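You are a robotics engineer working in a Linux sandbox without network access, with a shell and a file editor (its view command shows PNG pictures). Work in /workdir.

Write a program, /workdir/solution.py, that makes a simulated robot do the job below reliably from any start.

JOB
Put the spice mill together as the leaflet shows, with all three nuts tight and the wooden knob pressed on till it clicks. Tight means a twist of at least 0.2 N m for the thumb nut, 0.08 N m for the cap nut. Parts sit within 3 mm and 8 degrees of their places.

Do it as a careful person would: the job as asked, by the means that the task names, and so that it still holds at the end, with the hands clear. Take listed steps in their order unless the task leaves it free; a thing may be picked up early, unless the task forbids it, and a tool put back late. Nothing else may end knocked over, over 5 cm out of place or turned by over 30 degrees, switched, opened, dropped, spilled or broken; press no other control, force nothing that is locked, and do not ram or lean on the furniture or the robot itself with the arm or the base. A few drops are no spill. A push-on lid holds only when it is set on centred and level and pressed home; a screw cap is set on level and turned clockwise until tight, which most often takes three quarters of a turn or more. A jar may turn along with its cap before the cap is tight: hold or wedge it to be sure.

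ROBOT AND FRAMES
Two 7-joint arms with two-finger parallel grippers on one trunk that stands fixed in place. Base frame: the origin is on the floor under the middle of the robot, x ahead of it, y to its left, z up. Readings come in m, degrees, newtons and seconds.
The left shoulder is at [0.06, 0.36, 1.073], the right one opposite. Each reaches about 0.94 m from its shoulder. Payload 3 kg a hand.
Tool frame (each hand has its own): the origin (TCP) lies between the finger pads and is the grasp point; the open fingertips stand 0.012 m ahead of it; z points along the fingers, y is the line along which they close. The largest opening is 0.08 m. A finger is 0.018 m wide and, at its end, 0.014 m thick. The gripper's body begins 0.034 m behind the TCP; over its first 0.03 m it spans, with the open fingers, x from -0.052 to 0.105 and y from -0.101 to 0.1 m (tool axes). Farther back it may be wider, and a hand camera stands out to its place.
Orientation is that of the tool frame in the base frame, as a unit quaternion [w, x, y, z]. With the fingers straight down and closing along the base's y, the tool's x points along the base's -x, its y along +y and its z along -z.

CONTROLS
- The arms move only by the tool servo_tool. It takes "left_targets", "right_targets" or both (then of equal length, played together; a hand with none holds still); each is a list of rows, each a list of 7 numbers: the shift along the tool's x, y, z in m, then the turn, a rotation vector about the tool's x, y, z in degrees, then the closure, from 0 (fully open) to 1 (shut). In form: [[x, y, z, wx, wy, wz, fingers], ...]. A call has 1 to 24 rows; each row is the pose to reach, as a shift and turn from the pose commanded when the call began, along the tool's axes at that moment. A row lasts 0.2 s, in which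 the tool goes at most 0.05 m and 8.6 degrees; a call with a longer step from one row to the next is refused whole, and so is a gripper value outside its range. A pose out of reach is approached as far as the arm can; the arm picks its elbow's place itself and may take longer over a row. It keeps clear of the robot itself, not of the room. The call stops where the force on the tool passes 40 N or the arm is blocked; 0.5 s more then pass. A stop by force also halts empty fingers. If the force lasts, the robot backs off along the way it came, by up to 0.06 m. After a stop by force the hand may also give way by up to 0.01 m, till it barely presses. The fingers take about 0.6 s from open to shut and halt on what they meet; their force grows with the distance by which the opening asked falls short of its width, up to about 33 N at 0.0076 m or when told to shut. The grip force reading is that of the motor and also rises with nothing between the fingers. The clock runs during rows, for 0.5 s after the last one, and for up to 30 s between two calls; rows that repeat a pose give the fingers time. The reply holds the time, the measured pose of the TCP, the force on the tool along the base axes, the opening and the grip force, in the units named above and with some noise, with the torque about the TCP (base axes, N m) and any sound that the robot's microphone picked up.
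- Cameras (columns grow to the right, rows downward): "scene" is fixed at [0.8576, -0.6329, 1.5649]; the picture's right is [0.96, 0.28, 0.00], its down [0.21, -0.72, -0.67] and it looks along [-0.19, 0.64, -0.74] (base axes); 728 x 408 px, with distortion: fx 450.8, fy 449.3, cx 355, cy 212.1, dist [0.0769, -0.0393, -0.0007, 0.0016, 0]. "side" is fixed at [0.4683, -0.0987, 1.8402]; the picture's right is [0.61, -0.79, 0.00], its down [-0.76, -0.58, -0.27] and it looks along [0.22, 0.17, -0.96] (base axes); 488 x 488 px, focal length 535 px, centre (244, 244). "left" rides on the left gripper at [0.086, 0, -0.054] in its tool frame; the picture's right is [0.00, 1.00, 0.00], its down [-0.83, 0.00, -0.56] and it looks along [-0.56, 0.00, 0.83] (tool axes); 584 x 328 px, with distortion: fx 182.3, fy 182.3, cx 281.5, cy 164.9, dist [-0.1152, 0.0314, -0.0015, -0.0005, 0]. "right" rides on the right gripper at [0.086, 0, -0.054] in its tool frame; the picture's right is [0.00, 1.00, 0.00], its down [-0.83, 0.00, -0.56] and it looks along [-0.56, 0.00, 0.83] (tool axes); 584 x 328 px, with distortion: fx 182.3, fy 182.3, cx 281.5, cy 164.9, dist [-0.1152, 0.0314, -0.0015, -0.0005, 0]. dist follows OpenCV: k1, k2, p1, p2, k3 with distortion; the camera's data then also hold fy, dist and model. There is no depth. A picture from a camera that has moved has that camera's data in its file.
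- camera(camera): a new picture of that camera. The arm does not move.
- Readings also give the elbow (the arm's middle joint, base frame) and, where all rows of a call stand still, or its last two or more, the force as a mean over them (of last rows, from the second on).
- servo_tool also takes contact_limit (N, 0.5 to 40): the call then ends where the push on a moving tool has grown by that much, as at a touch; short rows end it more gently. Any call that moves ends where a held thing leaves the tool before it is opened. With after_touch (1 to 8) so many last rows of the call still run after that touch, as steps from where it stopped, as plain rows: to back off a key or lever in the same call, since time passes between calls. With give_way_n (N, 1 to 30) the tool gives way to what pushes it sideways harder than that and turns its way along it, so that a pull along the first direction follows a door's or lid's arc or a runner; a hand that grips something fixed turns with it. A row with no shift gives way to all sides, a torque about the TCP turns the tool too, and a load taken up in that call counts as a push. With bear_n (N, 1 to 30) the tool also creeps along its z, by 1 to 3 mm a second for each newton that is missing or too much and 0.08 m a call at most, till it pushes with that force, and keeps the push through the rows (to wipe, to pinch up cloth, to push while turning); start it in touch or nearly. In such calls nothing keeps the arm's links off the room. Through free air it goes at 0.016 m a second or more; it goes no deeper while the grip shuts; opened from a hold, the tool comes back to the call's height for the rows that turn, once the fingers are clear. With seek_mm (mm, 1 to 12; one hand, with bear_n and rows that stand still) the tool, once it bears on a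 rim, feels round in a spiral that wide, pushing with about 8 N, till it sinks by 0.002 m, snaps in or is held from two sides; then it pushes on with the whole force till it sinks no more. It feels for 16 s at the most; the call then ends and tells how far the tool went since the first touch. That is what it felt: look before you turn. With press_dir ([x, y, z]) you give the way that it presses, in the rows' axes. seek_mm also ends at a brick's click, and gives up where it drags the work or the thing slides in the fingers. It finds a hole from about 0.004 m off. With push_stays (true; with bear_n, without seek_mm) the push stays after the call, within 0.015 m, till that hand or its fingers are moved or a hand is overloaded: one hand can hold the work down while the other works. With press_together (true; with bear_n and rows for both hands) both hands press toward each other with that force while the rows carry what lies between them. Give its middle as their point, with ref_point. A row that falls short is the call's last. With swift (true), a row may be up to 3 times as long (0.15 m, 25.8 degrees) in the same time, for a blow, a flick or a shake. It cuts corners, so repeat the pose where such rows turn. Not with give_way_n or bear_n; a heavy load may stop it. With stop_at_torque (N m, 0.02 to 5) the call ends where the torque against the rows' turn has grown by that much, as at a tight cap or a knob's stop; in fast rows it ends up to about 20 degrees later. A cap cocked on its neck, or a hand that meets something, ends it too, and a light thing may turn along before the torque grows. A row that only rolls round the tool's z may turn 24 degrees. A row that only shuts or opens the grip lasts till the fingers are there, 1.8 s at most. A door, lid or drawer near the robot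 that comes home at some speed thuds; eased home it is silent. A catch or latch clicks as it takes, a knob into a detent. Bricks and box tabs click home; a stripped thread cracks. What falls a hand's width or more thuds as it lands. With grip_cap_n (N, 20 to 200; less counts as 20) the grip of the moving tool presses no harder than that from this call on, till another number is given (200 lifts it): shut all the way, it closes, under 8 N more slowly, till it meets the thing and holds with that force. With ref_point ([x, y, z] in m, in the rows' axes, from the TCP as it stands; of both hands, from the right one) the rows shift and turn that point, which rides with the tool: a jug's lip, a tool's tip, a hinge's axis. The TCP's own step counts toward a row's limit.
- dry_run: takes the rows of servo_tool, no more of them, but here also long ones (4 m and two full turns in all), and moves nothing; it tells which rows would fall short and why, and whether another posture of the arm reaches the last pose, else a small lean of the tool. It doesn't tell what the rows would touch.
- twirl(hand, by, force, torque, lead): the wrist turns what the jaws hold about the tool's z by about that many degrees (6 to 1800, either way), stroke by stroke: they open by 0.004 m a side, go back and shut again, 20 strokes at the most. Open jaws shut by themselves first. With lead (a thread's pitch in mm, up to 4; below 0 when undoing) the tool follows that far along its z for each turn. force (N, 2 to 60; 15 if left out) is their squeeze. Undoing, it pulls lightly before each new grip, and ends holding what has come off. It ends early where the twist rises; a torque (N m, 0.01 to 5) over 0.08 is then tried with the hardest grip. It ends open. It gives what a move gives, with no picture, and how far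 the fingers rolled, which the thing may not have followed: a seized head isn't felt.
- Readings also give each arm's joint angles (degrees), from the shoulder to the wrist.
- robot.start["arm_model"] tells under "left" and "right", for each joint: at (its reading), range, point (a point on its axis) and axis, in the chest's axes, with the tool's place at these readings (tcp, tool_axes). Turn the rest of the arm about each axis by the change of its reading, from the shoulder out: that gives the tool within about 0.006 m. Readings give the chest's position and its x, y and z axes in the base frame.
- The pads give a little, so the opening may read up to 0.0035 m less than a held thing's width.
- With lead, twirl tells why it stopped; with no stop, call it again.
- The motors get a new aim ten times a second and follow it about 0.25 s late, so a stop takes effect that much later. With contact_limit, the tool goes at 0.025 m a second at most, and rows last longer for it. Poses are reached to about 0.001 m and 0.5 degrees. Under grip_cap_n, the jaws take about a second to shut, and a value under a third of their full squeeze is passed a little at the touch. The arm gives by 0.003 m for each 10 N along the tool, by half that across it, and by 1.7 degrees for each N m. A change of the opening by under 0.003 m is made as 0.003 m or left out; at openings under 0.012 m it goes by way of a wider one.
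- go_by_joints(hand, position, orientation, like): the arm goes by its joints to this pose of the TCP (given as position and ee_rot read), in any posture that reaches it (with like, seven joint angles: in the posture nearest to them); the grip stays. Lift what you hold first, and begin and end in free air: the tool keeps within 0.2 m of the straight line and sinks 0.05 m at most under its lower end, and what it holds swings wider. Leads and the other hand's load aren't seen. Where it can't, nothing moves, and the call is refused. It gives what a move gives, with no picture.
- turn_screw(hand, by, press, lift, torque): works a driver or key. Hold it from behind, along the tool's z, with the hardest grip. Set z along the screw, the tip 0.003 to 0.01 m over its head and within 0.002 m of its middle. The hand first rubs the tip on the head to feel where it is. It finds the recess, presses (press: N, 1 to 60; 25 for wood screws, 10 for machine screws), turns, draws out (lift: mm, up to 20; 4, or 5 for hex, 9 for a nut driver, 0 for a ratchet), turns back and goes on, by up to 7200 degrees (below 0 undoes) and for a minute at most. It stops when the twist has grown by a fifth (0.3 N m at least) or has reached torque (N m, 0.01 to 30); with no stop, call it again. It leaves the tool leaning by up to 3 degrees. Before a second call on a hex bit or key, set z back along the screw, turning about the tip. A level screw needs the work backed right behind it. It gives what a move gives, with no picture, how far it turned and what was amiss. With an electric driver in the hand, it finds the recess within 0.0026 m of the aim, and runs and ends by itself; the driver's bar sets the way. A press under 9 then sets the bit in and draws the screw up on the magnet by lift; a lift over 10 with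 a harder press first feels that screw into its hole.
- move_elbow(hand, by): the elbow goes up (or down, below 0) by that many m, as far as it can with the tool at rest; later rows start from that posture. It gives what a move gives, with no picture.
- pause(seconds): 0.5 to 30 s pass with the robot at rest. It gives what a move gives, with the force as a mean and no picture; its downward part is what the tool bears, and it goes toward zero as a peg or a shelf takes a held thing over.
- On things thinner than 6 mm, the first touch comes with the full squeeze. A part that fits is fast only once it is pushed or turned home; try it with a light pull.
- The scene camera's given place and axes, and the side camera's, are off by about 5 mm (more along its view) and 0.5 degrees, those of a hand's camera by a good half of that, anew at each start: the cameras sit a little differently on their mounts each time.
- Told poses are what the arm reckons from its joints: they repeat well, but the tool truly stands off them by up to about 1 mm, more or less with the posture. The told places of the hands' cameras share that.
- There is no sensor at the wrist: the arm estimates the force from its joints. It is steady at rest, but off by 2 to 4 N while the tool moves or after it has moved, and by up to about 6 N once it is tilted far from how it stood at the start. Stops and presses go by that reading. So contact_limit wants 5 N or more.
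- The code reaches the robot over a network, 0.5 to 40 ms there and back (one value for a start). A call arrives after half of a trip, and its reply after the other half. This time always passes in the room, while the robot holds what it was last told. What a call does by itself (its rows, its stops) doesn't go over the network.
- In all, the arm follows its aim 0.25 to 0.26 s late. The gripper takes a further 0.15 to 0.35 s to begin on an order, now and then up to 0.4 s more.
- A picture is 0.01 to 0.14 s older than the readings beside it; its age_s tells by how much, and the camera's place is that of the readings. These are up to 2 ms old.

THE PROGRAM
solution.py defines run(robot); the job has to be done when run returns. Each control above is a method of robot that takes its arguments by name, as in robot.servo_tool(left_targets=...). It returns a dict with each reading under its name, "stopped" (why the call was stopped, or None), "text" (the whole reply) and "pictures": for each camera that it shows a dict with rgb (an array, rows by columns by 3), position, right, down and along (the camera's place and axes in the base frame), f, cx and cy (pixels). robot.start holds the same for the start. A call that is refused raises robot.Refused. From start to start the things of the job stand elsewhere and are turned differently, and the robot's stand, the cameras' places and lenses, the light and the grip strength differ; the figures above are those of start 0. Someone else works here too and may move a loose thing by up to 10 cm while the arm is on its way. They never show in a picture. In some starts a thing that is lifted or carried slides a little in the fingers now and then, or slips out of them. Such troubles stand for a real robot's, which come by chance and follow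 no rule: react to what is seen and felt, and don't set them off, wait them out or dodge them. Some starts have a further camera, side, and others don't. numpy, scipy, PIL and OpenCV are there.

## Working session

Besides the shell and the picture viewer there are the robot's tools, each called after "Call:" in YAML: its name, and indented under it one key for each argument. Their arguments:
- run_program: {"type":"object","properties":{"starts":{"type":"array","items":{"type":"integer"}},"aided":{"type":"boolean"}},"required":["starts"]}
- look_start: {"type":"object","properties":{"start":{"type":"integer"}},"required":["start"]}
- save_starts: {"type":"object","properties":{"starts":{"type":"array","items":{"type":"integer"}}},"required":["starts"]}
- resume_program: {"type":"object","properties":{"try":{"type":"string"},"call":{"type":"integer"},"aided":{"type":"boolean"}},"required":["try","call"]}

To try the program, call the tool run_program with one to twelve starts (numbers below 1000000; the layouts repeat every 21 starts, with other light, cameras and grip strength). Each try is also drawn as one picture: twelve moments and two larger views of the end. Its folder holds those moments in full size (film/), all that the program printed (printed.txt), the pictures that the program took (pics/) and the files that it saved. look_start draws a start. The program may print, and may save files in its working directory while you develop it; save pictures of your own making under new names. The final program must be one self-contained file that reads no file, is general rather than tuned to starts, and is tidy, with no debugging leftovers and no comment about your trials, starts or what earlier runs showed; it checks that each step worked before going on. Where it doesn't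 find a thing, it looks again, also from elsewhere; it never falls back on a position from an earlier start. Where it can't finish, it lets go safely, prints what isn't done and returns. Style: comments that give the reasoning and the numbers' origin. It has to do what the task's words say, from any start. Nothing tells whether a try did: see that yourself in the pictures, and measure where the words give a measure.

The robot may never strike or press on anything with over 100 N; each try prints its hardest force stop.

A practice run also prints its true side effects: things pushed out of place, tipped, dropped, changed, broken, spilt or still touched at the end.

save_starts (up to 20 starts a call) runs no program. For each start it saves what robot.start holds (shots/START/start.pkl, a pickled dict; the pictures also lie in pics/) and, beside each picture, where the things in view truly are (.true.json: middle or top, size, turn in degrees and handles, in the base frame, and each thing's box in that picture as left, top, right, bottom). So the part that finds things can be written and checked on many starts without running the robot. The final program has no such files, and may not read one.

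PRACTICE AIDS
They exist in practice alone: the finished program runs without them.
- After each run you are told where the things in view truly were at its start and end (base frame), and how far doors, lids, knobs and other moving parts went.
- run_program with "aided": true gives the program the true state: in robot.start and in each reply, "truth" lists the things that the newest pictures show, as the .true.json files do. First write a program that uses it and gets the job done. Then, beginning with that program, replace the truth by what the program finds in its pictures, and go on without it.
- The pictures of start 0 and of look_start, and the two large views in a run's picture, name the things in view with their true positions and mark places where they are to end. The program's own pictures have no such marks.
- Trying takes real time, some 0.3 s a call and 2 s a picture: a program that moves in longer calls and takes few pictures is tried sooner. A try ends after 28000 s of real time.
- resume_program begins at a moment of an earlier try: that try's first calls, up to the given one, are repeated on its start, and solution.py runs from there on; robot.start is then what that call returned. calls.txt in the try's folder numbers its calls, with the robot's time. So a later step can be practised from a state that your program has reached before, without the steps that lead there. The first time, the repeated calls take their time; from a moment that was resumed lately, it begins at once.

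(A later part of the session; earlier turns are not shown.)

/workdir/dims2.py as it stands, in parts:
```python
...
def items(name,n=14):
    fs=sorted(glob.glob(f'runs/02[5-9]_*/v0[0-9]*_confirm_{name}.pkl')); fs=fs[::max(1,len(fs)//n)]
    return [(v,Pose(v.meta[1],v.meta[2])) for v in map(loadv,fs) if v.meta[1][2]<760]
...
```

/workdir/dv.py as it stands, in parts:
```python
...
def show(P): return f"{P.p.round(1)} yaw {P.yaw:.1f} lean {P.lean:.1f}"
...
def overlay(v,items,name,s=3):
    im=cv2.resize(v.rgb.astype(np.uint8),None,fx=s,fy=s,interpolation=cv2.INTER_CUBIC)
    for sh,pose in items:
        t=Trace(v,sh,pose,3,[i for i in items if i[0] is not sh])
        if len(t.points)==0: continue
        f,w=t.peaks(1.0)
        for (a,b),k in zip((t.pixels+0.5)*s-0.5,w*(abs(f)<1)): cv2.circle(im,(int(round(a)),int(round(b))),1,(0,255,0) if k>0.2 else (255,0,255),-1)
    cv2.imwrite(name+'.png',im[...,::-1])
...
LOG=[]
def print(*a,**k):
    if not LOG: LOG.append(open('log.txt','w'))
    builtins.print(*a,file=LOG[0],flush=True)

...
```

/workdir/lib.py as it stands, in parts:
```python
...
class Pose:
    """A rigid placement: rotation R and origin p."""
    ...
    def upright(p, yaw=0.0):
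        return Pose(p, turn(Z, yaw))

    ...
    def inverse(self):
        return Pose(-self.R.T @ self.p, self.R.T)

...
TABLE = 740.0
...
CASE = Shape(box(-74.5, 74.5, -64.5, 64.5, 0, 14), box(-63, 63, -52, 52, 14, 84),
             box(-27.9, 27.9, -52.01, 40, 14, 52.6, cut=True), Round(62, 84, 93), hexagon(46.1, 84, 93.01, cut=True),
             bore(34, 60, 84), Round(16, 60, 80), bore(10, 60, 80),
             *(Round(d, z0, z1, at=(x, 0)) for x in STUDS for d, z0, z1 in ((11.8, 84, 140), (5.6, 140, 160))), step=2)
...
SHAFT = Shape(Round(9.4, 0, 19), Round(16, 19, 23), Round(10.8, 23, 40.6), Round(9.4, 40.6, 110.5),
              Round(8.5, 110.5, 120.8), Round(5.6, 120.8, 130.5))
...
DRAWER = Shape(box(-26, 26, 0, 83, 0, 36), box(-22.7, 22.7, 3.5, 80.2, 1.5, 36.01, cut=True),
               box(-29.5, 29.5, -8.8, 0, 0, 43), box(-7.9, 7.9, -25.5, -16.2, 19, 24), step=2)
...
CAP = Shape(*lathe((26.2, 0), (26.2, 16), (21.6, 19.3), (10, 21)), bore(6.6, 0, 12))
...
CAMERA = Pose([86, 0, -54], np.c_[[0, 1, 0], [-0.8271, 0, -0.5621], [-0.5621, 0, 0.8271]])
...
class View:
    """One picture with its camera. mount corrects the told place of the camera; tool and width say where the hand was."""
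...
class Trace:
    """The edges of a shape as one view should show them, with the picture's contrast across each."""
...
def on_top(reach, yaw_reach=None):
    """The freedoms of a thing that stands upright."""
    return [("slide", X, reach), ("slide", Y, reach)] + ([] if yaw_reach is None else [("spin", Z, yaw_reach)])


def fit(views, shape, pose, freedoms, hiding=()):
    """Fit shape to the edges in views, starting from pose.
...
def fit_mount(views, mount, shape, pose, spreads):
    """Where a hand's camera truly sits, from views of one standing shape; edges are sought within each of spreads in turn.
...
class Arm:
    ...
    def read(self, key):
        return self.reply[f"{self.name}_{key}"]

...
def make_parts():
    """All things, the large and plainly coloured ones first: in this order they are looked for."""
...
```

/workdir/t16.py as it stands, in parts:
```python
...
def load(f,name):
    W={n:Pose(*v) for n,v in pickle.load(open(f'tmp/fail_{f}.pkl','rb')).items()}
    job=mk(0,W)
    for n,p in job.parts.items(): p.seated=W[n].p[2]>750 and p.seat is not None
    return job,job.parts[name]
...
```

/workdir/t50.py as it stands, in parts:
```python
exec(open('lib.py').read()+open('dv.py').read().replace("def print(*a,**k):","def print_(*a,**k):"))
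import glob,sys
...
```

View /workdir/a.png

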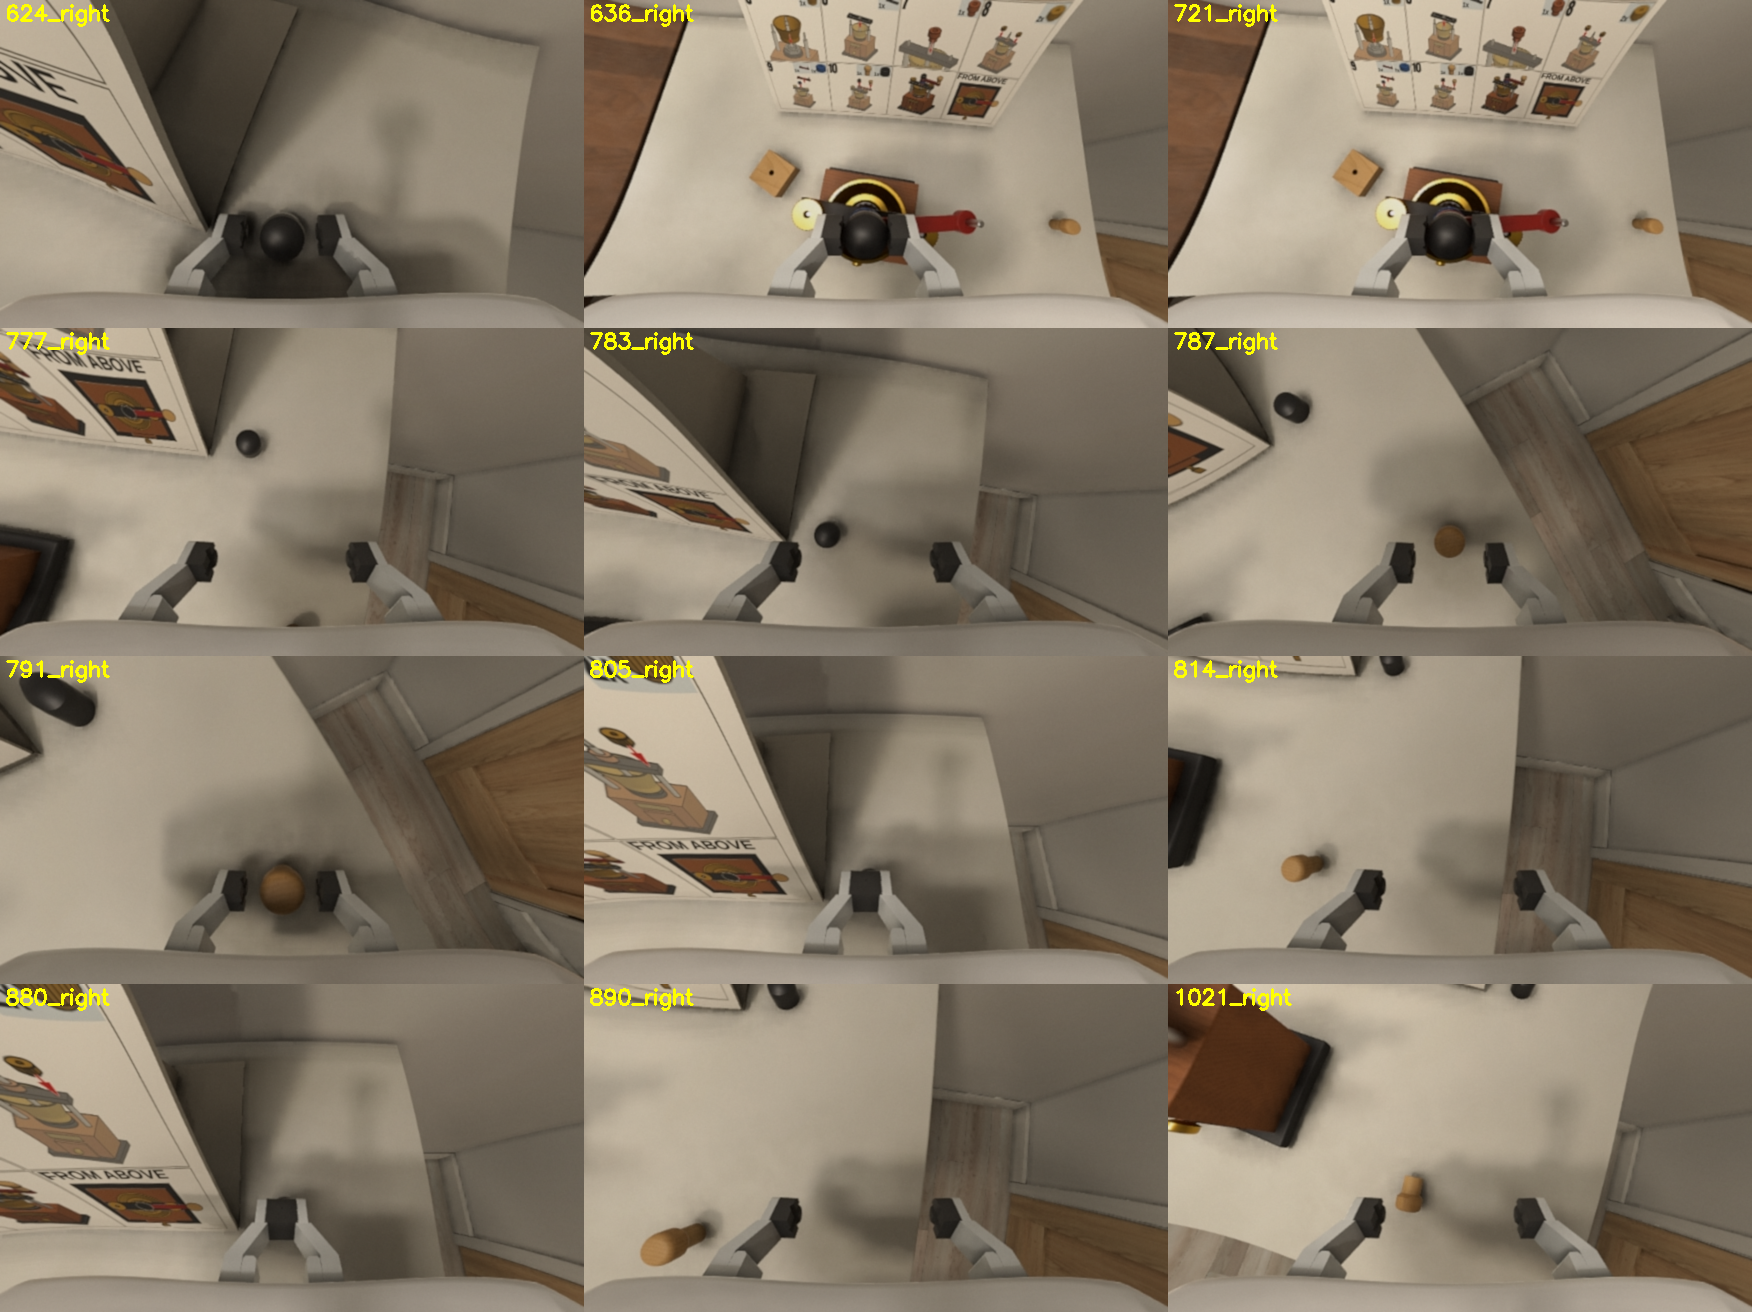

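```bash
cd /workdir && cat src/c_view.py; cat runs/052_start1022/pics/636_right.json
```

```text
def grown(mask, pixels):
    return cv2.dilate(mask, cv2.getStructuringElement(cv2.MORPH_ELLIPSE, (2 * pixels + 1,) * 2))


class View:
    """One picture with its camera. mount corrects the told place of the camera; tool and width say where the hand was."""

    def __init__(self, picture, mount=None, tool=None, width=0.0):
        self.rgb = np.asarray(picture["rgb"], np.float32)
        left, _, right = np.linalg.svd(np.c_[picture["right"], picture["down"], picture["along"]])
        self.told = Pose(np.asarray(picture["position"]) * 1000, left @ right)
        self.camera = self.told @ (mount or Pose())
        self.focal = np.array([picture["f"], picture.get("fy", picture["f"])], float)
        self.centre = np.array([picture["cx"], picture["cy"]], float)
        self.dist = np.array(picture.get("dist", np.zeros(5)), float)
        self.tool, self.width = tool, width
        self.smooth = cv2.GaussianBlur(self.rgb, (0, 0), 0.6)

    def project(self, points, camera=None):
        local = (camera or self.camera).inverse()(points)
        x, y = (local[..., i] / np.maximum(local[..., 2], 1.0) for i in (0, 1))
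        k1, k2, p1, p2, k3 = self.dist
        r2 = np.minimum(x * x + y * y, 6.0)  # the lens polynomial holds only within the picture
        scale = 1 + r2 * (k1 + r2 * (k2 + r2 * k3))
        bent = np.stack([x * scale + 2 * p1 * x * y + p2 * (r2 + 2 * x * x),
                         y * scale + 2 * p2 * x * y + p1 * (r2 + 2 * y * y)], -1)
        return bent * self.focal + self.centre

    def shows(self, points, hiding=(), border=4):
        """Which points lie in the picture, clear of the hand and of the (shape, pose) pairs in hiding."""
        pixel = self.project(points)
        ok = (pixel > border).all(-1) & (pixel < np.array(self.rgb.shape[1::-1]) - 1 - border).all(-1)
        if self.tool is not None:
            hiding = [*hiding, *((shape, self.tool @ pose) for shape, pose in hand_pieces(self.width))]
        for shape, pose in hiding:
            local = pose.inverse()
            ok[ok] = ~shape.blocks(local(points[ok]), local(self.camera.p), margin=1.0)
        return ok

    def worth(self, points):
        """Near and steep views tell most about things on the table; 1 is straight down from 300 mm."""
        rays = self.camera.p - points
        return (300 * rays[..., 2] / (rays ** 2).sum(-1)) ** 2

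    def silhouette(self, shape, pose):
        mask = np.zeros(self.rgb.shape[:2], np.uint8)
        for corners in shape.corners:
            pixels = np.clip(self.project(pose(corners)), -3000, 3000)
            cv2.fillConvexPoly(mask, cv2.convexHull(np.rint(pixels * 8).astype(np.int32)), 1, shift=3)
        return mask

    def uncovered(self, hiding):
        """1 where the picture shows neither the hand nor one of the (shape, pose) pairs in hiding."""
        hand = [(shape, self.tool @ pose) for shape, pose in hand_pieces(self.width)]
        return 1 - np.float32(grown(np.max([self.silhouette(*thing) for thing in (*hand, *hiding)], axis=0), 1))

    @cached_property
    def tones(self):
        """Each pixel's hue, saturation and brightness against the table, which is the brightest large surface."""
        least = self.smooth.min(2)
        low, high = np.percentile(least, (70, 95))
        white = np.median(self.smooth[(least >= low) & (least <= high)], axis=0)
        rgb = np.float32(self.smooth * white.mean() / white)
        hsv = cv2.cvtColor(rgb, cv2.COLOR_RGB2HSV)
        # Closing wipes out dark parts, up to 45 pixels wide, and keeps the arms' broad shadows.
        table = cv2.morphologyEx(cv2.medianBlur(np.uint8(np.clip(rgb.min(2), 0, 255)), 9), cv2.MORPH_CLOSE, np.ones((45, 45), np.uint8))
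        return hsv[..., 0], hsv[..., 1], rgb.mean(2) / (cv2.blur(np.float32(table), (15, 15)) + 1)

    def colours(self, pixels):
        return np.stack([map_coordinates(self.smooth[..., c], [pixels[..., 1], pixels[..., 0]], order=1, mode="nearest")
                         for c in range(3)], -1)


class Trace:
    """The edges of a shape as one view should show them, with the picture's contrast across each."""

    STEP = 0.5  # pixels between samples across an edge

    def __init__(self, view, shape, pose, span, hiding=()):
        points, tangents = shape.edges(pose.inverse()(view.camera.p))
        seen = view.shows(pose(points), hiding)
        points, tangents = points[seen], tangents[seen]
        pixels = view.project(pose(points))
        along = view.project(pose(points + tangents)) - pixels
        # An edge that points at the camera has no direction in the picture.
        broad = np.linalg.norm(along, axis=1) * np.linalg.norm(pose(points) - view.camera.p, axis=1) > 0.25 * view.focal[0]
        self.view, self.points, self.pixels, along = view, points[broad], pixels[broad], unit(along[broad])
        self.normals = np.c_[-along[:, 1], along[:, 0]]
        self.offsets = np.arange(-span, span + 0.01, self.STEP)
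        across = np.arange(-span - 0.5, span + 0.51, self.STEP)[:, None] * self.normals[:, None]
        colour = sum(view.colours((self.pixels + side * along)[:, None] + across) for side in (-0.9, 0, 0.9)) / 3
        # Contrast counts relative to brightness, so that edges in the shade weigh as much as lit ones.
        level = colour.mean((1, 2))[:, None] + 40
        self.contrast = np.linalg.norm(colour[:, 2:] - colour[:, :-2], axis=2) / level

    def shift(self, pose, camera=None):
        """How many pixels each edge moves across itself when the shape takes another pose."""
        return ((self.view.project(pose(self.points), camera) - self.pixels) * self.normals).sum(1)

    def support(self, shifts):
        """The summed edge evidence, at most 1 a point, for each row of shifts."""
        index = np.rint((shifts - self.offsets[0]) / self.STEP).astype(int)
        inside = (index >= 0) & (index < len(self.offsets))
        evidence = self.contrast / (self.contrast + 0.12)
        return (evidence[np.arange(len(self.points)), np.clip(index, 0, len(self.offsets) - 1)] * inside).sum(-1)

    def peaks(self, spread):
        """The offset of the likeliest real edge for each point, and a weight that is 0 where there is none."""
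        c, rows = self.contrast, np.arange(len(self.points))
        is_peak = (c[:, 1:-1] >= c[:, :-2]) & (c[:, 1:-1] > c[:, 2:])
        merit = is_peak * c[:, 1:-1] * np.exp(-0.5 * (self.offsets[1:-1] / spread) ** 2)
        best = merit.argmax(1) + 1
        before, top, after = c[rows, best - 1], c[rows, best], c[rows, best + 1]
        found = self.offsets[best] + self.STEP * 0.5 * (before - after) / np.minimum(before - 2 * top + after, -1e-9)
        weight = (merit.max(1) > 0) * np.clip((top - 0.03) / 0.15, 0, 1)
        return np.where(weight > 0, found, 0.0), weight


def displaced(pose, freedoms, amounts):
    """pose moved by amounts along freedoms: ("slide", direction, reach) or ("spin", axis, reach, centre)."""
    moved = pose
    for (kind, axis, _, *centre), amount in zip(freedoms, amounts):
        moved = moved.shifted(axis * amount) if kind == "slide" else moved.turned(axis, amount, *centre)
    return moved


def on_top(reach, yaw_reach=None):
    """The freedoms of a thing that stands upright."""
    return [("slide", X, reach), ("slide", Y, reach)] + ([] if yaw_reach is None else [("spin", Z, yaw_reach)])


def fit(views, shape, pose, freedoms, hiding=()):
    """Fit shape to the edges in views, starting from pose.

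    Each freedom is first searched on a grid as far as its reach, then all are refined together.
    Returns the pose and the share of the expected edges that were found within a pixel of it.
    """
    def linear(traces):
        return [np.stack([t.shift(displaced(pose, freedoms, 0.1 * e)) / 0.1 for e in np.eye(len(freedoms))], 1) for t in traces]

    def trace(span):
        return [t for t in (Trace(v, shape, pose, span, hiding) for v in views) if len(t.points) > 5]

    reach = np.array([f[2] for f in freedoms], float)
    traces = trace(3)
    if traces and reach.any():
        rates = np.max([np.percentile(abs(j), 90, axis=0) for j in linear(traces)], axis=0)
        traces = trace(min(30, int(np.linalg.norm(rates * reach)) + 2))
        # One grid step moves the edges by about a pixel.
        axes = [np.linspace(-r, r, 2 * min(int(np.ceil(r * rate)), 10) + 1) for r, rate in zip(reach, rates)]
        grid = np.array(list(itertools.product(*axes)))
        score = sum(np.concatenate([t.support(part @ j.T) for part in np.array_split(grid, len(grid) // 500 + 1)])
                    for t, j in zip(traces, linear(traces)))
        pose = displaced(pose, freedoms, grid[np.argmax(score)])
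    quality = 0.0
    for spread in (1.5, 1.0, 0.8):
        traces = trace(3)
        if not traces:
            return pose, 0.0
        slopes = np.vstack(linear(traces))
        found, weight = (np.concatenate(c) for c in zip(*(t.peaks(spread) for t in traces)))
        amounts = np.zeros(len(freedoms))
        for _ in range(6):
            w = weight / (1 + ((found - slopes @ amounts) / (0.5 * spread)) ** 2)
            amounts = np.linalg.solve((slopes.T * w) @ slopes + 0.05 * np.eye(len(freedoms)), (slopes.T * w) @ found)
        pose = displaced(pose, freedoms, amounts)
        quality = float(((abs(found - slopes @ amounts) < 1.0) * np.minimum(1, 3 * weight)).mean())
    return pose, quality


def fit_best(view, shape, guesses, freedoms, hiding=()):
    """The best of the fits from several guesses. Faint edges, such as a hexagon's, are matched only from close by."""
    return max((fit([view], shape, guess, freedoms, hiding) for guess in guesses), key=lambda found: found[1])


def fit_mount(views, mount, shape, pose, spreads):
    """Where a hand's camera truly sits, from views of one standing shape; edges are sought within each of spreads in turn.

    Returns the mount (the true camera in the told camera's axes), the shape's pose and the share of edges found.
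    """
    for view in views:
        view.camera = view.told @ mount

    def moved(amounts):
        step = Pose(amounts[:3], Rotation.from_rotvec(amounts[3:6], degrees=True).as_matrix())
        return mount @ step, displaced(pose, on_top(0, 0), amounts[6:])

    for spread in spreads:
        traces = [Trace(view, shape, pose, int(2 * spread) + 2) for view in views]
        traces = [trace for trace in traces if len(trace.points) > 5]
        found, weight = (np.concatenate(c) for c in zip(*(t.peaks(spread) for t in traces)))

        def misses(amounts):
            camera, place = moved(amounts)
            return weight * (np.concatenate([t.shift(place, t.view.told @ camera) for t in traces]) - found)

        best = least_squares(misses, np.zeros(9), loss="cauchy", f_scale=0.5 * spread)
        mount, pose = moved(best.x)
        for view in views:
            view.camera = view.told @ mount
    return mount, pose, float(((abs(best.fun) < 1) * np.minimum(1, 3 * weight)).mean())
{"position": [0.7596, 0.051, 1.0588], "right": [0.1023, -0.9947, -0.0052], "down": [-0.977, -0.0995, -0.1883], "along": [0.1868, 0.0243, -0.9821], "f": 182.3, "cx": 281.5, "cy": 164.9, "fy": 182.3, "dist": [-0.1152, 0.0314, -0.0015, -0.0005, 0], "model": "radial", "age_s": 0.021}
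```

```bash
cd /workdir && grep -h "^  case " runs/04[1-9]*/log.txt runs/050*/log.txt | awk '{print $NF}' | sort -n | awk '{a[NR]=$1} END{print NR, a[1],a[2],a[3],a[5],a[10],a[20],a[int(NR*0.01)],a[int(NR*0.05)],a[int(NR*0.5)]}'; grep -B1 "^  case .* 0\.[0-5][0-9]*$" runs/04[1-9]*/log.txt runs/050*/log.txt | grep -v "^--" | cut -c1-170 | head -60
```

```text
2000 0.57 0.61 0.61 0.64 0.66 0.69 0.69 0.79 0.91
runs/043_start185/log.txt-    truth drawer [727.8  94.8 754. ] tilt 0 | in case [ -0.8 -66.3  14. ] 0
runs/043_start185/log.txt:  case [ 1.03 -3.25  0.  ] -0.13 0.57
```

```bash
cd /workdir && cat > off.py <<'E'
exec(open('lib.py').read()+open('dv.py').read().replace("def print(*a,**k):","def print_(*a,**k):"))
import glob,sys,re
def pic(d,name,width=80,mount=None):
    j=json.load(open(f'runs/{d}/pics/{name}.json')); j['rgb']=cv2.imread(f'runs/{d}/pics/{name}.png')[...,::-1]
    v=View(j,mount,None,width); v.tool=v.told@CAMERA.inverse(); return v
def names(d,side):
    return sorted((f.split('/')[-1][:-5] for f in glob.glob(f'runs/{d}/pics/*_{side}.json')),key=lambda n:int(n.split('_')[0]))
def calib(d,side,case):
    N=names(d,side)[1:]; V=[pic(d,n) for n in N[:10]]; views=V[6:10]
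    case=fit(V[6:10],CASE,case,on_top(5,3))[0]
    seen=[fit([v],CASE,case,[*on_top(10),("slide",Z,10)])[0].p for v in views]
    s=np.linalg.lstsq(np.vstack([np.c_[np.eye(3,2),-v.told.R] for v in views]),np.concatenate(seen-Z*TABLE),rcond=None)[0]
    mount,case,_=fit_mount(views,Pose(s[2:]),CASE,Pose([*s[:2],TABLE],case.R),(2.5,1.5,1.0))
    return fit_mount(V,mount,CASE,case,(4,2.5,1.5,1.0,0.8))
E
cat > t52.py <<'E'
from off import *
d='052_start1022'; m,case,q=calib(d,'right',Pose.upright([737,49,740],-94)); print(m.p,show(case),q)
P=make_parts()
hid=[(p.shape,case@p.seat) for n,p in P.items() if p.seat is not None and n not in('cap nut','knob')]
for n in ('636_right','721_right'):
    v=pic(d,n,25.5,m); h=hid+[(CAP,case@Pose([0,0,200]))]
    c,q=fit([v],CASE,case,on_top(4,2),h); t=Trace(v,CASE,c,3,h); print(n,(c.p-case.p).round(1),c.yaw-case.yaw,q,len(t.points))
overlay(v,[(CASE,c)]+h,'a',5)
im=cv2.imread('a.png')[700:1500,900:2100]
d='052_start1025'; m,case,q=calib(d,'left',Pose.upright([792,78,740],-104)); print(m.p,show(case),q)
v=pic(d,'245_left',9,m); h=[(DRAWER,case@P['drawer'].seat),(SHAFT,case@Pose([0,0,88]))]
c,q=fit([v],CASE,case,on_top(4,2),h); t=Trace(v,CASE,c,3,h); print((c.p-case.p).round(1),c.yaw-case.yaw,q,len(t.points))
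overlay(v,[(CASE,c)]+h,'b',3)
cv2.imwrite('a.png',np.vstack([im,cv2.imread('b.png')[:800,250:1450]]))
E
python3 t52.py
```

```text
[ 0.27645041 -0.65839995 -4.54457946] [736.9  50.3 740. ] yaw -93.7 lean 0.0 0.9004281163215637
636_right [ 2.8 -0.2  0. ] -0.042689115589126914 0.5488297939300537 187
721_right [-0.5 -0.1  0. ] -0.014887852077507091 0.9354838728904724 186
[ 1.81307301 -2.43277869 -0.69193576] [790.4  78.2 740. ] yaw -104.2 lean 0.0 0.8899233937263489
[-2.  0.  0.] -0.8020542346482102 0.534743070602417 687
```

View /workdir/a.png

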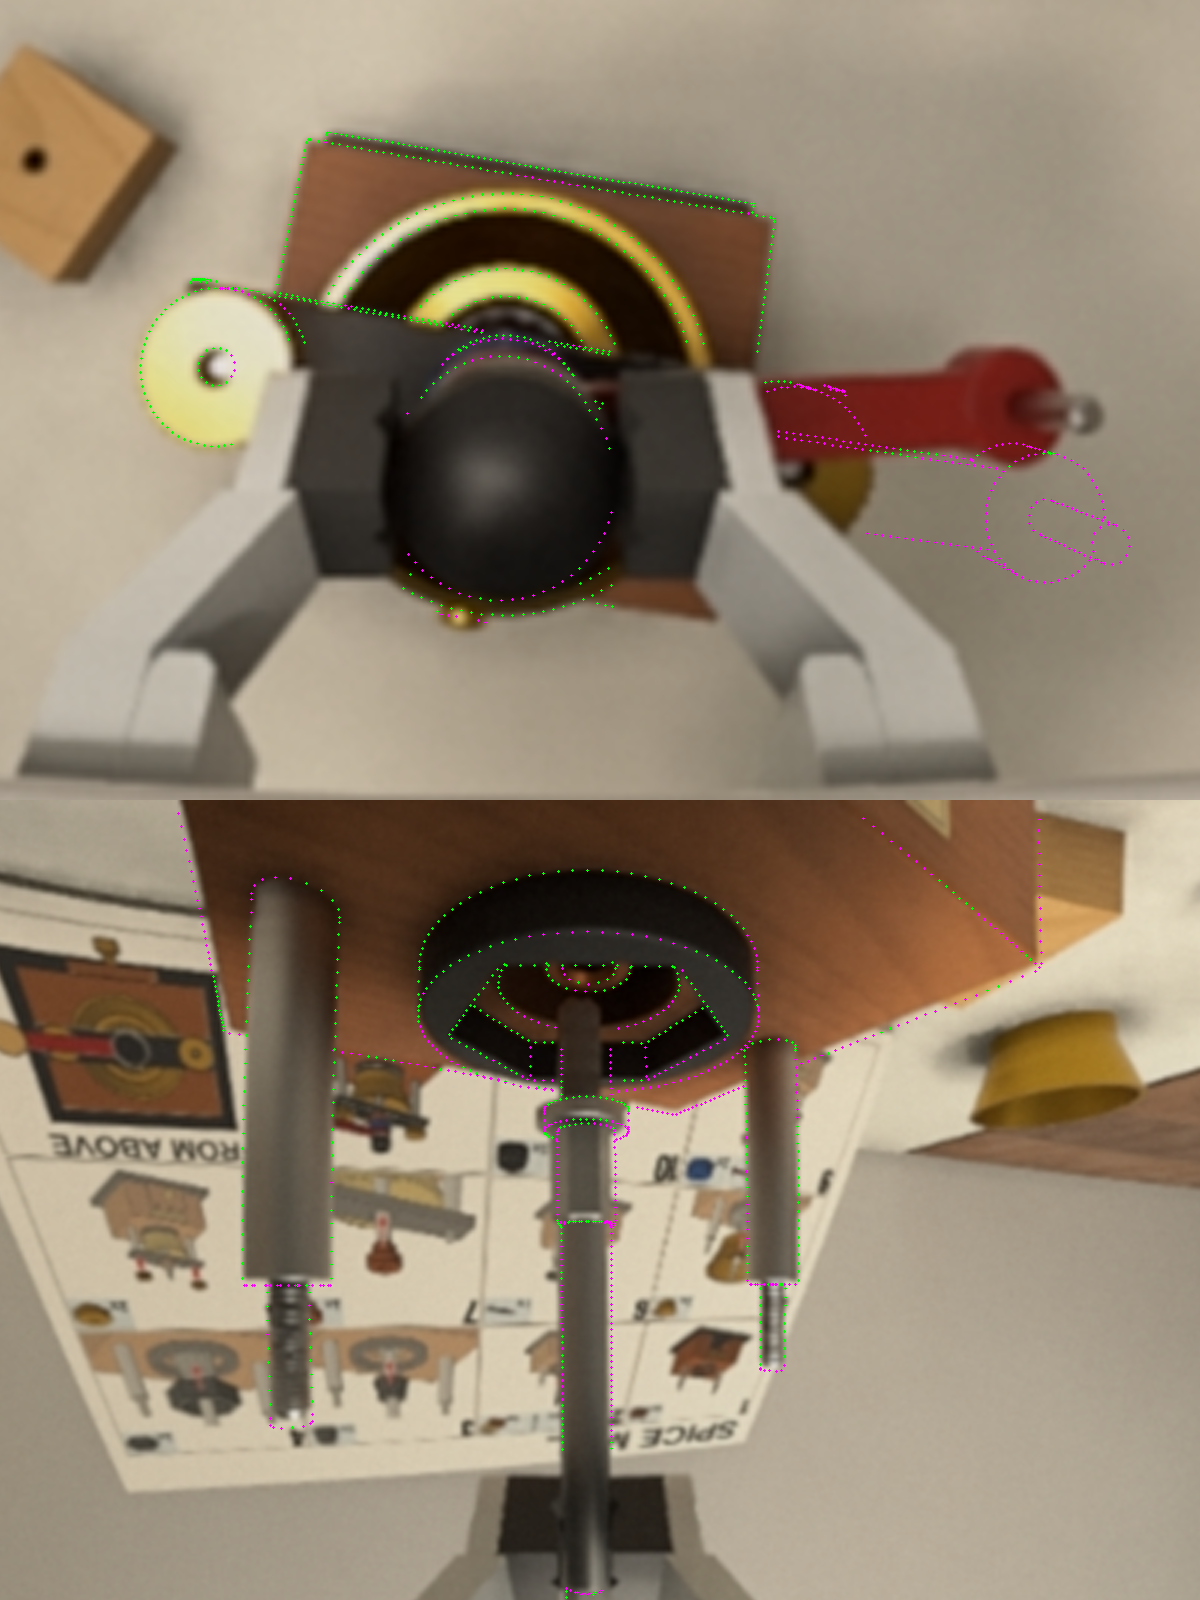

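```bash
cd /workdir && wc -l src/*.py && cat src/h_eyes.py
```

```text
   239 src/a_geom.py
    43 src/b_models.py
   203 src/c_view.py
   148 src/d_arm.py
   254 src/e_plan.py
   159 src/f_find.py
   137 src/g_bench.py
   260 src/h_eyes.py
   306 src/i_hands.py
   364 src/j_job.py
  2113 total


def eye_pose(target, distance, toward, tilt):
    """The tool's pose that puts target in the middle of the hand camera's picture."""
    R = pointing(toward, tilt)
    return Pose(target - R @ (CAMERA.p + CAMERA.R[:, 2] * distance), R)


class Eyes(Bench):
    """Finding things with the hands' cameras."""

    # A thing that is there has a merit of 0.6 to 0.9, a chance likeness or a shadow one of 0.5 at most.
    FOUND = 0.52

    def __init__(self, robot):
        super().__init__(robot)
        self.calibrated, self.ground = False, None  # ground: where things have stood, so that there is table for sure
        self.setbacks = 0  # the failed attempts at the step in hand
        self.glimpses = []  # where something had a missing part's colour but not its outline: merit, part and pose

    def view_from(self, arm, pose):
        """A picture from pose, or from as near it as reach and room allow."""
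        cloud = self.cloud(arm.load)
        while stretch(arm.shoulder, pose) > 700 or self.clearance(arm, pose, cloud) < 15:
            pose = pose.shifted(-5 * heading(bearing(pose.p - arm.shoulder)) if stretch(arm.shoulder, pose) > 700 else Z * 5)
        self.travel(arm, pose)
        return arm.look()

    def sweep(self, arm):
        """Six views of the arm's half of the table from 300 mm over it. Each setback shifts them, to see round what hid a thing."""
        aside = (0, 45, -45)[self.setbacks % 3]
        ys = [55 + arm.side * out + aside for out in (350, 205, 60)]
        arm.fingers(80)
        return [self.view_from(arm, Pose([x, y, 975], pointing(0, tilt))) for x, tilt, row in ((676, 20, ys), (780, 35, ys[::-1])) for y in row]

    def calibrate(self, arm, sweep):
        """Find how the arm's camera truly sits on its mount. Four views of the case with the wrist turned
        differently tell its shift; those of the sweep, which have the case off to one side, tell its roll."""
        case, out = self.case.pose, bearing(self.case.pose.p - arm.shoulder)
        views = [self.view_from(arm, eye_pose(case([0, 0, 100]), distance, out + twist * arm.side, tilt))
                 for twist, tilt, distance in ((0, 45, 200), (0, 20, 220), (90, 0, 210), (180, 0, 210))]
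        for view in views:
            view.camera = view.told
        # Each view alone finds the case off by the camera's shift, turned as the camera was.
        seen = [fit([view], CASE, case, [*on_top(10), ("slide", Z, 10)])[0].p for view in views]
        solution = np.linalg.lstsq(np.vstack([np.c_[np.eye(3, 2), -view.told.R] for view in views]), np.concatenate(seen - Z * TABLE), rcond=None)[0]
        mount, case, _ = fit_mount(views, Pose(solution[2:]), CASE, Pose([*solution[:2], TABLE], case.R), (2.5, 1.5, 1.0))
        arm.mount, case, quality = fit_mount(views + sweep, mount, CASE, case, (4, 2.5, 1.5, 1.0, 0.8))
        self.note("mount", arm, case, quality)
        if quality < 0.6:
            raise Mishap("the case was not seen well")
        self.move_case(case)
        return views

    def find_case(self, views):
        search = Search(views, self.case, [(part.shape, part.pose) for part in self.standing() if part.shape is LEAFLET or part.seated])
        merit, pose = search.judge(self.case.pose) if self.calibrated else (0, None)
        if merit < self.FOUND:
            merit, pose = search.best(self.case.rests[:1])
        self.note("found", self.case, merit, pose)
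        if merit < 0.3:
            raise Mishap("the case was not found")
        # From above it looks the same both ways round; the drawer's slot is on the side that can be worked from.
        self.move_case(pose.turned(Z, 180 * (pose.R[0, 1] < 0)))

    def examine(self, part, near):
        """Find out how part lies, from three close views of the place near."""
        arm = min(self.arms, key=lambda arm: flat(near - arm.shoulder) + 60 * (arm not in self.working))
        out, spot = bearing(near - arm.shoulder), np.array([*near[:2], TABLE])
        arm.fingers(80)
        # A long part needs more distance. Each setback turns the three stations round, and the hand's shadow with them.
        distance = 215 if part.long else 160 + 15 * (self.setbacks % 3)
        views = [self.view_from(arm, eye_pose(spot + heading(out + way + 35 * max(self.setbacks - 1, 0)) * distance / 3, distance, out, 38))
                 for way in (180, 75, -75)]
        merit, pose = Search(views, part, self.hiding(part)).best(part.rests + part.props, spot)
        self.note("examined", part, merit, pose, views)
        # In the hand's shadow steel, above all the shaft, is nearly as grey as the table. The longer it is missed, the less is asked.
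        least = self.FOUND - {"rod": 0.14, "steel": 0.04 * np.clip(self.setbacks - 1, 1, 3)}.get(part.material, 0)
        part.pose, part.astray = (pose, False) if merit > least else (None, True)
        if least >= merit > 0.35:
            self.glimpses.append((merit, part, pose))

    def find(self, views, part):
        """Look for part all over the table. What may have fallen over, or is in doubt, gets a closer look."""
        search, examined = Search(views, part, self.hiding(part)), []
        merit, pose = (0, None) if part.astray or part.shape is SHAFT else search.best(part.rests[:1])
        if merit > self.FOUND + 0.04:
            part.pose = pose
        else:
            # What is lost most likely lies between where it was taken and the mill.
            near = self.case.pose.p if part.taken_from is None else (self.case.pose.p + part.taken_from.p) / 2
            for merit, pose in sorted(search.ranked(part.rests + part.props[-1:] * part.long), key=lambda found: flat(found[1].p - near) / 2000 - found[0]):
                spot = pose(part.shape.middle)
                if part.pose is None and merit > 0.2 and len(examined) < 3 and all(flat(spot - other) > 40 for other in examined):
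                    examined.append(spot)
                    self.examine(part, spot)
        self.note("found", part, merit, part.pose)

    def survey(self):
        """Look over the whole table, and take the place of everything that isn't mounted anew."""
        sweeps = {arm: self.sweep(arm) for arm in self.arms[::-1]}
        views = [view for sweep in sweeps.values() for view in sweep]
        self.note("survey", views)
        self.find_case(views)
        if not self.calibrated:
            ahead = [self.calibrate(arm, sweeps[arm])[0] for arm in self.arms]
            self.parts["leaflet"].pose = find_leaflet(ahead + [view for sweep in sweeps.values() for view in sweep[3:]], [(CASE, self.case.pose)])
            self.calibrated = True
        for part in self.loose():
            if self.over_seat(part):
                self.inspect(self.working[0], part)
        wanted = [part for part in self.parts.values() if part.material and part is not self.case and not part.seated]
        for part in wanted:
            if part.pose is not None and not self.over_seat(part):
                part.astray |= part.tipped
                merit, pose = Search(views, part, self.hiding(part)).judge(part.pose)
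                self.note("found", part, merit, pose)
                part.pose = pose if merit > self.FOUND + 0.04 and not part.astray else None
        # What is astray comes last, when all else is accounted for.
        for part in sorted(wanted, key=lambda part: part.astray):
            if part.pose is None and part.shape is SHAFT and self.parts["holder"].pose is not None:
                standing = self.parts["holder"].pose.shifted(Z * 7)
                merit, pose = Search(views, part, self.hiding(part)).judge(standing)
                self.note("found", part, merit, pose)
                part.pose, part.astray = (standing, False) if merit > 0.3 else (None, True)
            if part.pose is None:
                self.find(views, part)
            if part.pose is None and part.entry and part.taken_from:
                self.inspect(self.working[0], part)
        missing = [part.name for part in wanted if part.pose is None]
        if missing and self.setbacks < 3:
            raise Mishap(f"not found: {', '.join(missing)}")
        self.ground = self.ground or Delaunay(self.cloud(self.parts["leaflet"])[::20, :2])

    def confirm(self, arm, part, reach):
        """Look at part from where the hand is, and take its place from that picture."""
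        holder = self.parts["holder"]
        if part.shape is SHAFT and not part.tipped and holder.pose is not None and flat(part.pose.p - holder.pose.p) < 10:
            # Seen from its end, the bright shaft has many edges that are alike; its holder shows better where it stands.
            self.confirm(arm, holder, reach)
            part.pose = Pose(holder.pose([0, 0, 7]), part.pose.R)
            return
        view, middle, guesses, freedoms = arm.look(), part.pose(part.shape.middle), [part.pose], on_top(reach)
        if part.period >= 90 or 12 < part.pose.lean < 168 or part.period == 60 and reach > 3:
            freedoms.append(("spin", Z, reach, middle))
        if reach > 3 and not part.tipped and part.shape is CONE:
            guesses = [part.pose.turned(Z, spin) for spin in (0, -15, 15, 30)]
        if reach > 3 and not part.tipped and part.shape is CRANK:  # from afar its two ends look alike
            guesses.append(part.pose.turned(Z, 180, part.pose([41.5, 0, 0])))
        hiding = self.hiding(part, 130)
        pose, quality = fit_best(view, part.shape, guesses, freedoms, hiding)
        if reach > 3 and part.tipped:  # steps of like length also match when shifted by one
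            pose, quality = max((pose, quality), fit([view], part.shape, part.pose, [*on_top(1.5), ("spin", Z, 4, middle)], hiding), key=lambda found: found[1])
        self.note("confirm", view, part, pose, quality)
        # Bright steel shows its edges poorly. A poor view is believed sooner where the part has just been seen or found anew.
        if quality < max(0.5 - 0.08 * (part.material in ("steel", "rod")) - 0.1 * (reach < 2) - 0.06 * self.setbacks, 0.3):
            part.astray = not part.seated and part.taken_from is not None
            raise Mishap(f"the {part.name} is not where it was")
        part.pose = pose

    def see_case(self, view, reach=3, hiding=()):
        """Take the case's place anew, as this view has it."""
        case, quality = fit([view], CASE, self.case.pose, on_top(reach, reach / 2), [*hiding, *self.hiding(self.case, 100)])
        self.note("case", case.p - self.case.pose.p, case.yaw - self.case.pose.yaw, quality)
        if quality < 0.55:
            raise Mishap("the case is not where it was")
        self.move_case(case)
        return view

    def sight(self, arm):
        """Measure the held part and the case in one picture, so that the camera's own errors cancel."""
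        part, view, tool = arm.load, arm.look(), arm.pose
        pads, guess = unit(tool.R[:, 1] * [1, 1, 0]), tool @ arm.held
        along = 1 if part.shape is SHAFT and part.taken_from.lean < 12 else 3  # its holder has told where it is
        freedoms = [("slide", np.cross(pads, Z), along), ("slide", pads, 1)] + [("spin", Z, 2)] * (part.shape in (CRANK, BRIDGE, DRAWER))
        if part.shape is CONE:
            # It tapers by 1 in 3, so the jaws' width tells how far it has slid down in them.
            guess = guess.shifted(Z * 3 * min(arm.width - arm.girth + 0.3, 0))
            pose, quality = fit_best(view, CONE, [guess.turned(Z, spin) for spin in (0, -15, 15, 30)], [*freedoms, ("spin", Z, 8)])
            self.note("sight", view, arm, pose, quality, pose, quality)
        else:
            pose, quality = fit([view], part.shape, guess, freedoms)
            # Its height shows only in its size, so a slide in the fingers is believed only where it fits clearly better.
            # The bridge may then also hang askew, and would jam on the studs.
            others = [("spin", pads, 8, tool.p)] if part.shape is BRIDGE else freedoms[1:]
            slid, slid_quality = fit([view], part.shape, guess.shifted(-Z * 3), [freedoms[0], *others, ("slide", Z, 6)])
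            self.note("sight", view, arm, pose, quality, slid, slid_quality)
            if (slid.p[2] < pose.p[2] - 3 or slid.lean > 2) and slid_quality > quality + 0.12:
                pose, quality = slid, slid_quality
        if part.shape is SHAFT:  # only from so near does the small hexagon show how it is turned
            top, _ = fit_best(view, SHAFT_TOP, [pose.turned(Z, spin) for spin in range(-30, 30, 10)],
                              [("slide", np.cross(pads, Z), 1.5), ("slide", pads, 1), ("spin", Z, 5), ("slide", Z, 1.5)])
            self.note("shaft yaw", wrap(top.yaw - pose.yaw), _)
            pose = pose.turned(Z, top.yaw - pose.yaw)
        arm.held = tool.inverse() @ pose
        if quality < 0.3:
            raise Mishap(f"the {part.name} sits askew in the fingers")
        self.see_case(view, 4, [(part.shape, pose)])

    def overlook(self, arm, height):
        """A view of the mill at that height, from 30 degrees off the vertical and clear of the fingers."""
        out = bearing(self.case.pose.p - arm.shoulder) + (25 + 15 * (self.setbacks % 2)) * arm.side
        return self.view_from(arm, eye_pose(self.case.pose([0, 0, max(height, 110)]) - heading(out) * 70, 170, out, 45))

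    def fit_crank(self, view, pose, reach, freedom, hiding):
        """Fit the crank on the shaft, turned by up to reach from pose. Its far end droops by 1.5 degrees under the
        tight cap nut, and by up to 13 before. After a setback it may have been swung anywhere."""
        loose = self.parts["cap nut"].turned < 2000
        spins = range(0, 360, 10) if self.setbacks and reach > 10 else range(-(reach // 10) * 10, reach + 1, 10)
        guesses = [pose.turned(pose.R[:, 1], 6.5 if loose else 1.5).turned(Z, spin) for spin in spins]
        return max((fit([view], CRANK, guess, [("spin", Z, 5), *[("spin", guess.R[:, 1], 7.5)] * loose, freedom(guess)], hiding)
                    for guess in guesses), key=lambda found: found[1])

    def inspect(self, arm, part, expected=False):
        """See how high part has come to rest over its seat; it counts as seated, as caught higher up, or as astray.
        A part that is there shows two thirds or more of its edges. What lies round an empty seat shows up to 0.58
        of them, and the ring's hexagonal seat 0.78; that matters little if the part has just been put there."""
        view = self.see_case(self.overlook(arm, part.seat.p[2]))
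        if part.shape is KNOB and self.parts["crank"].seated:
            self.see_crank(view, 20, [(KNOB, self.case.pose @ self.seat_of(part))])
        # A nut stays on the start of its thread until it is turned, and the knob on its catch until it is pressed.
        seat = self.case.pose @ self.seat_of(part)
        rest = Pose.upright(seat.p + Z * {NUT: 6, CAP: 6, KNOB: 3}.get(part.shape, 0), (seat if part.pose is None else part.pose).yaw)
        hiding = [(other.shape, other.pose) for other in self.standing(part) if other.seated or other is self.case]
        if part.shape is CRANK:
            pose, quality = self.fit_crank(view, rest.shifted(Z * 6), 20, lambda _: ("slide", Z, 8), hiding)
        else:
            # It has some play to the side. Along the line of sight, that can't be told from height.
            freedoms = on_top(1.5) if part.shape is KNOB else [("slide", unit(np.cross(Z, rest.p - view.camera.p)), 1.5)]
            freedoms += [("spin", Z, 30)] * (part.shape is RING)
            pose, quality = fit([view], part.shape, rest, [("slide", Z, 3), *freedoms], hiding)
            raised, raised_quality = fit([view], part.shape, rest.shifted(Z * 6), [("slide", Z, 14), *freedoms], hiding)
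            if raised_quality > quality + 0.08:
                pose, quality = raised, raised_quality
        high = pose.p[2] - rest.p[2]
        self.note("inspect", view, part, pose, high, quality)
        part.astray = quality < (0.52 if expected else 0.8 if part.shape is RING else 0.62) or high < -7
        part.seated = not part.astray and high < {CRANK: 7, SHAFT: 2}.get(part.shape, 4.5)
        part.pose = None if part.astray else Pose.upright(rest.p + Z * high * (not part.seated), pose.yaw)

    def turn_crank(self, pose):
        """Take a new pose of the mounted crank; the knob goes along."""
        self.parts["crank"].pose, knob = pose, self.parts["knob"]
        if knob.seated:
            knob.pose = self.case.pose @ self.seat_of(knob)

    def see_crank(self, view, reach, hiding=()):
        """Take the mounted crank's turn anew, and its slack on the shaft."""
        crank = self.parts["crank"]
        hiding = [*hiding, *((part.shape, part.pose) for part in self.standing(crank) if part.seated and part.pose.p[2] > crank.pose.p[2] + 5)]
        centred = Pose(self.case.pose(crank.seat.p), crank.pose.R)
        pose, quality = self.fit_crank(view, centred, reach, lambda guess: ("slide", heading(guess.yaw), 1), hiding)
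        self.note("confirm", view, crank, pose, quality)
        if quality < 0.5:
            raise Mishap("the crank is not where it was")
        self.turn_crank(Pose.upright(pose.p, pose.yaw))

    def find_crank(self, arm):
        """Look from the side how the mounted crank is turned."""
        self.see_crank(self.see_case(self.overlook(arm, self.parts["crank"].seat.p[2])), 20)
```

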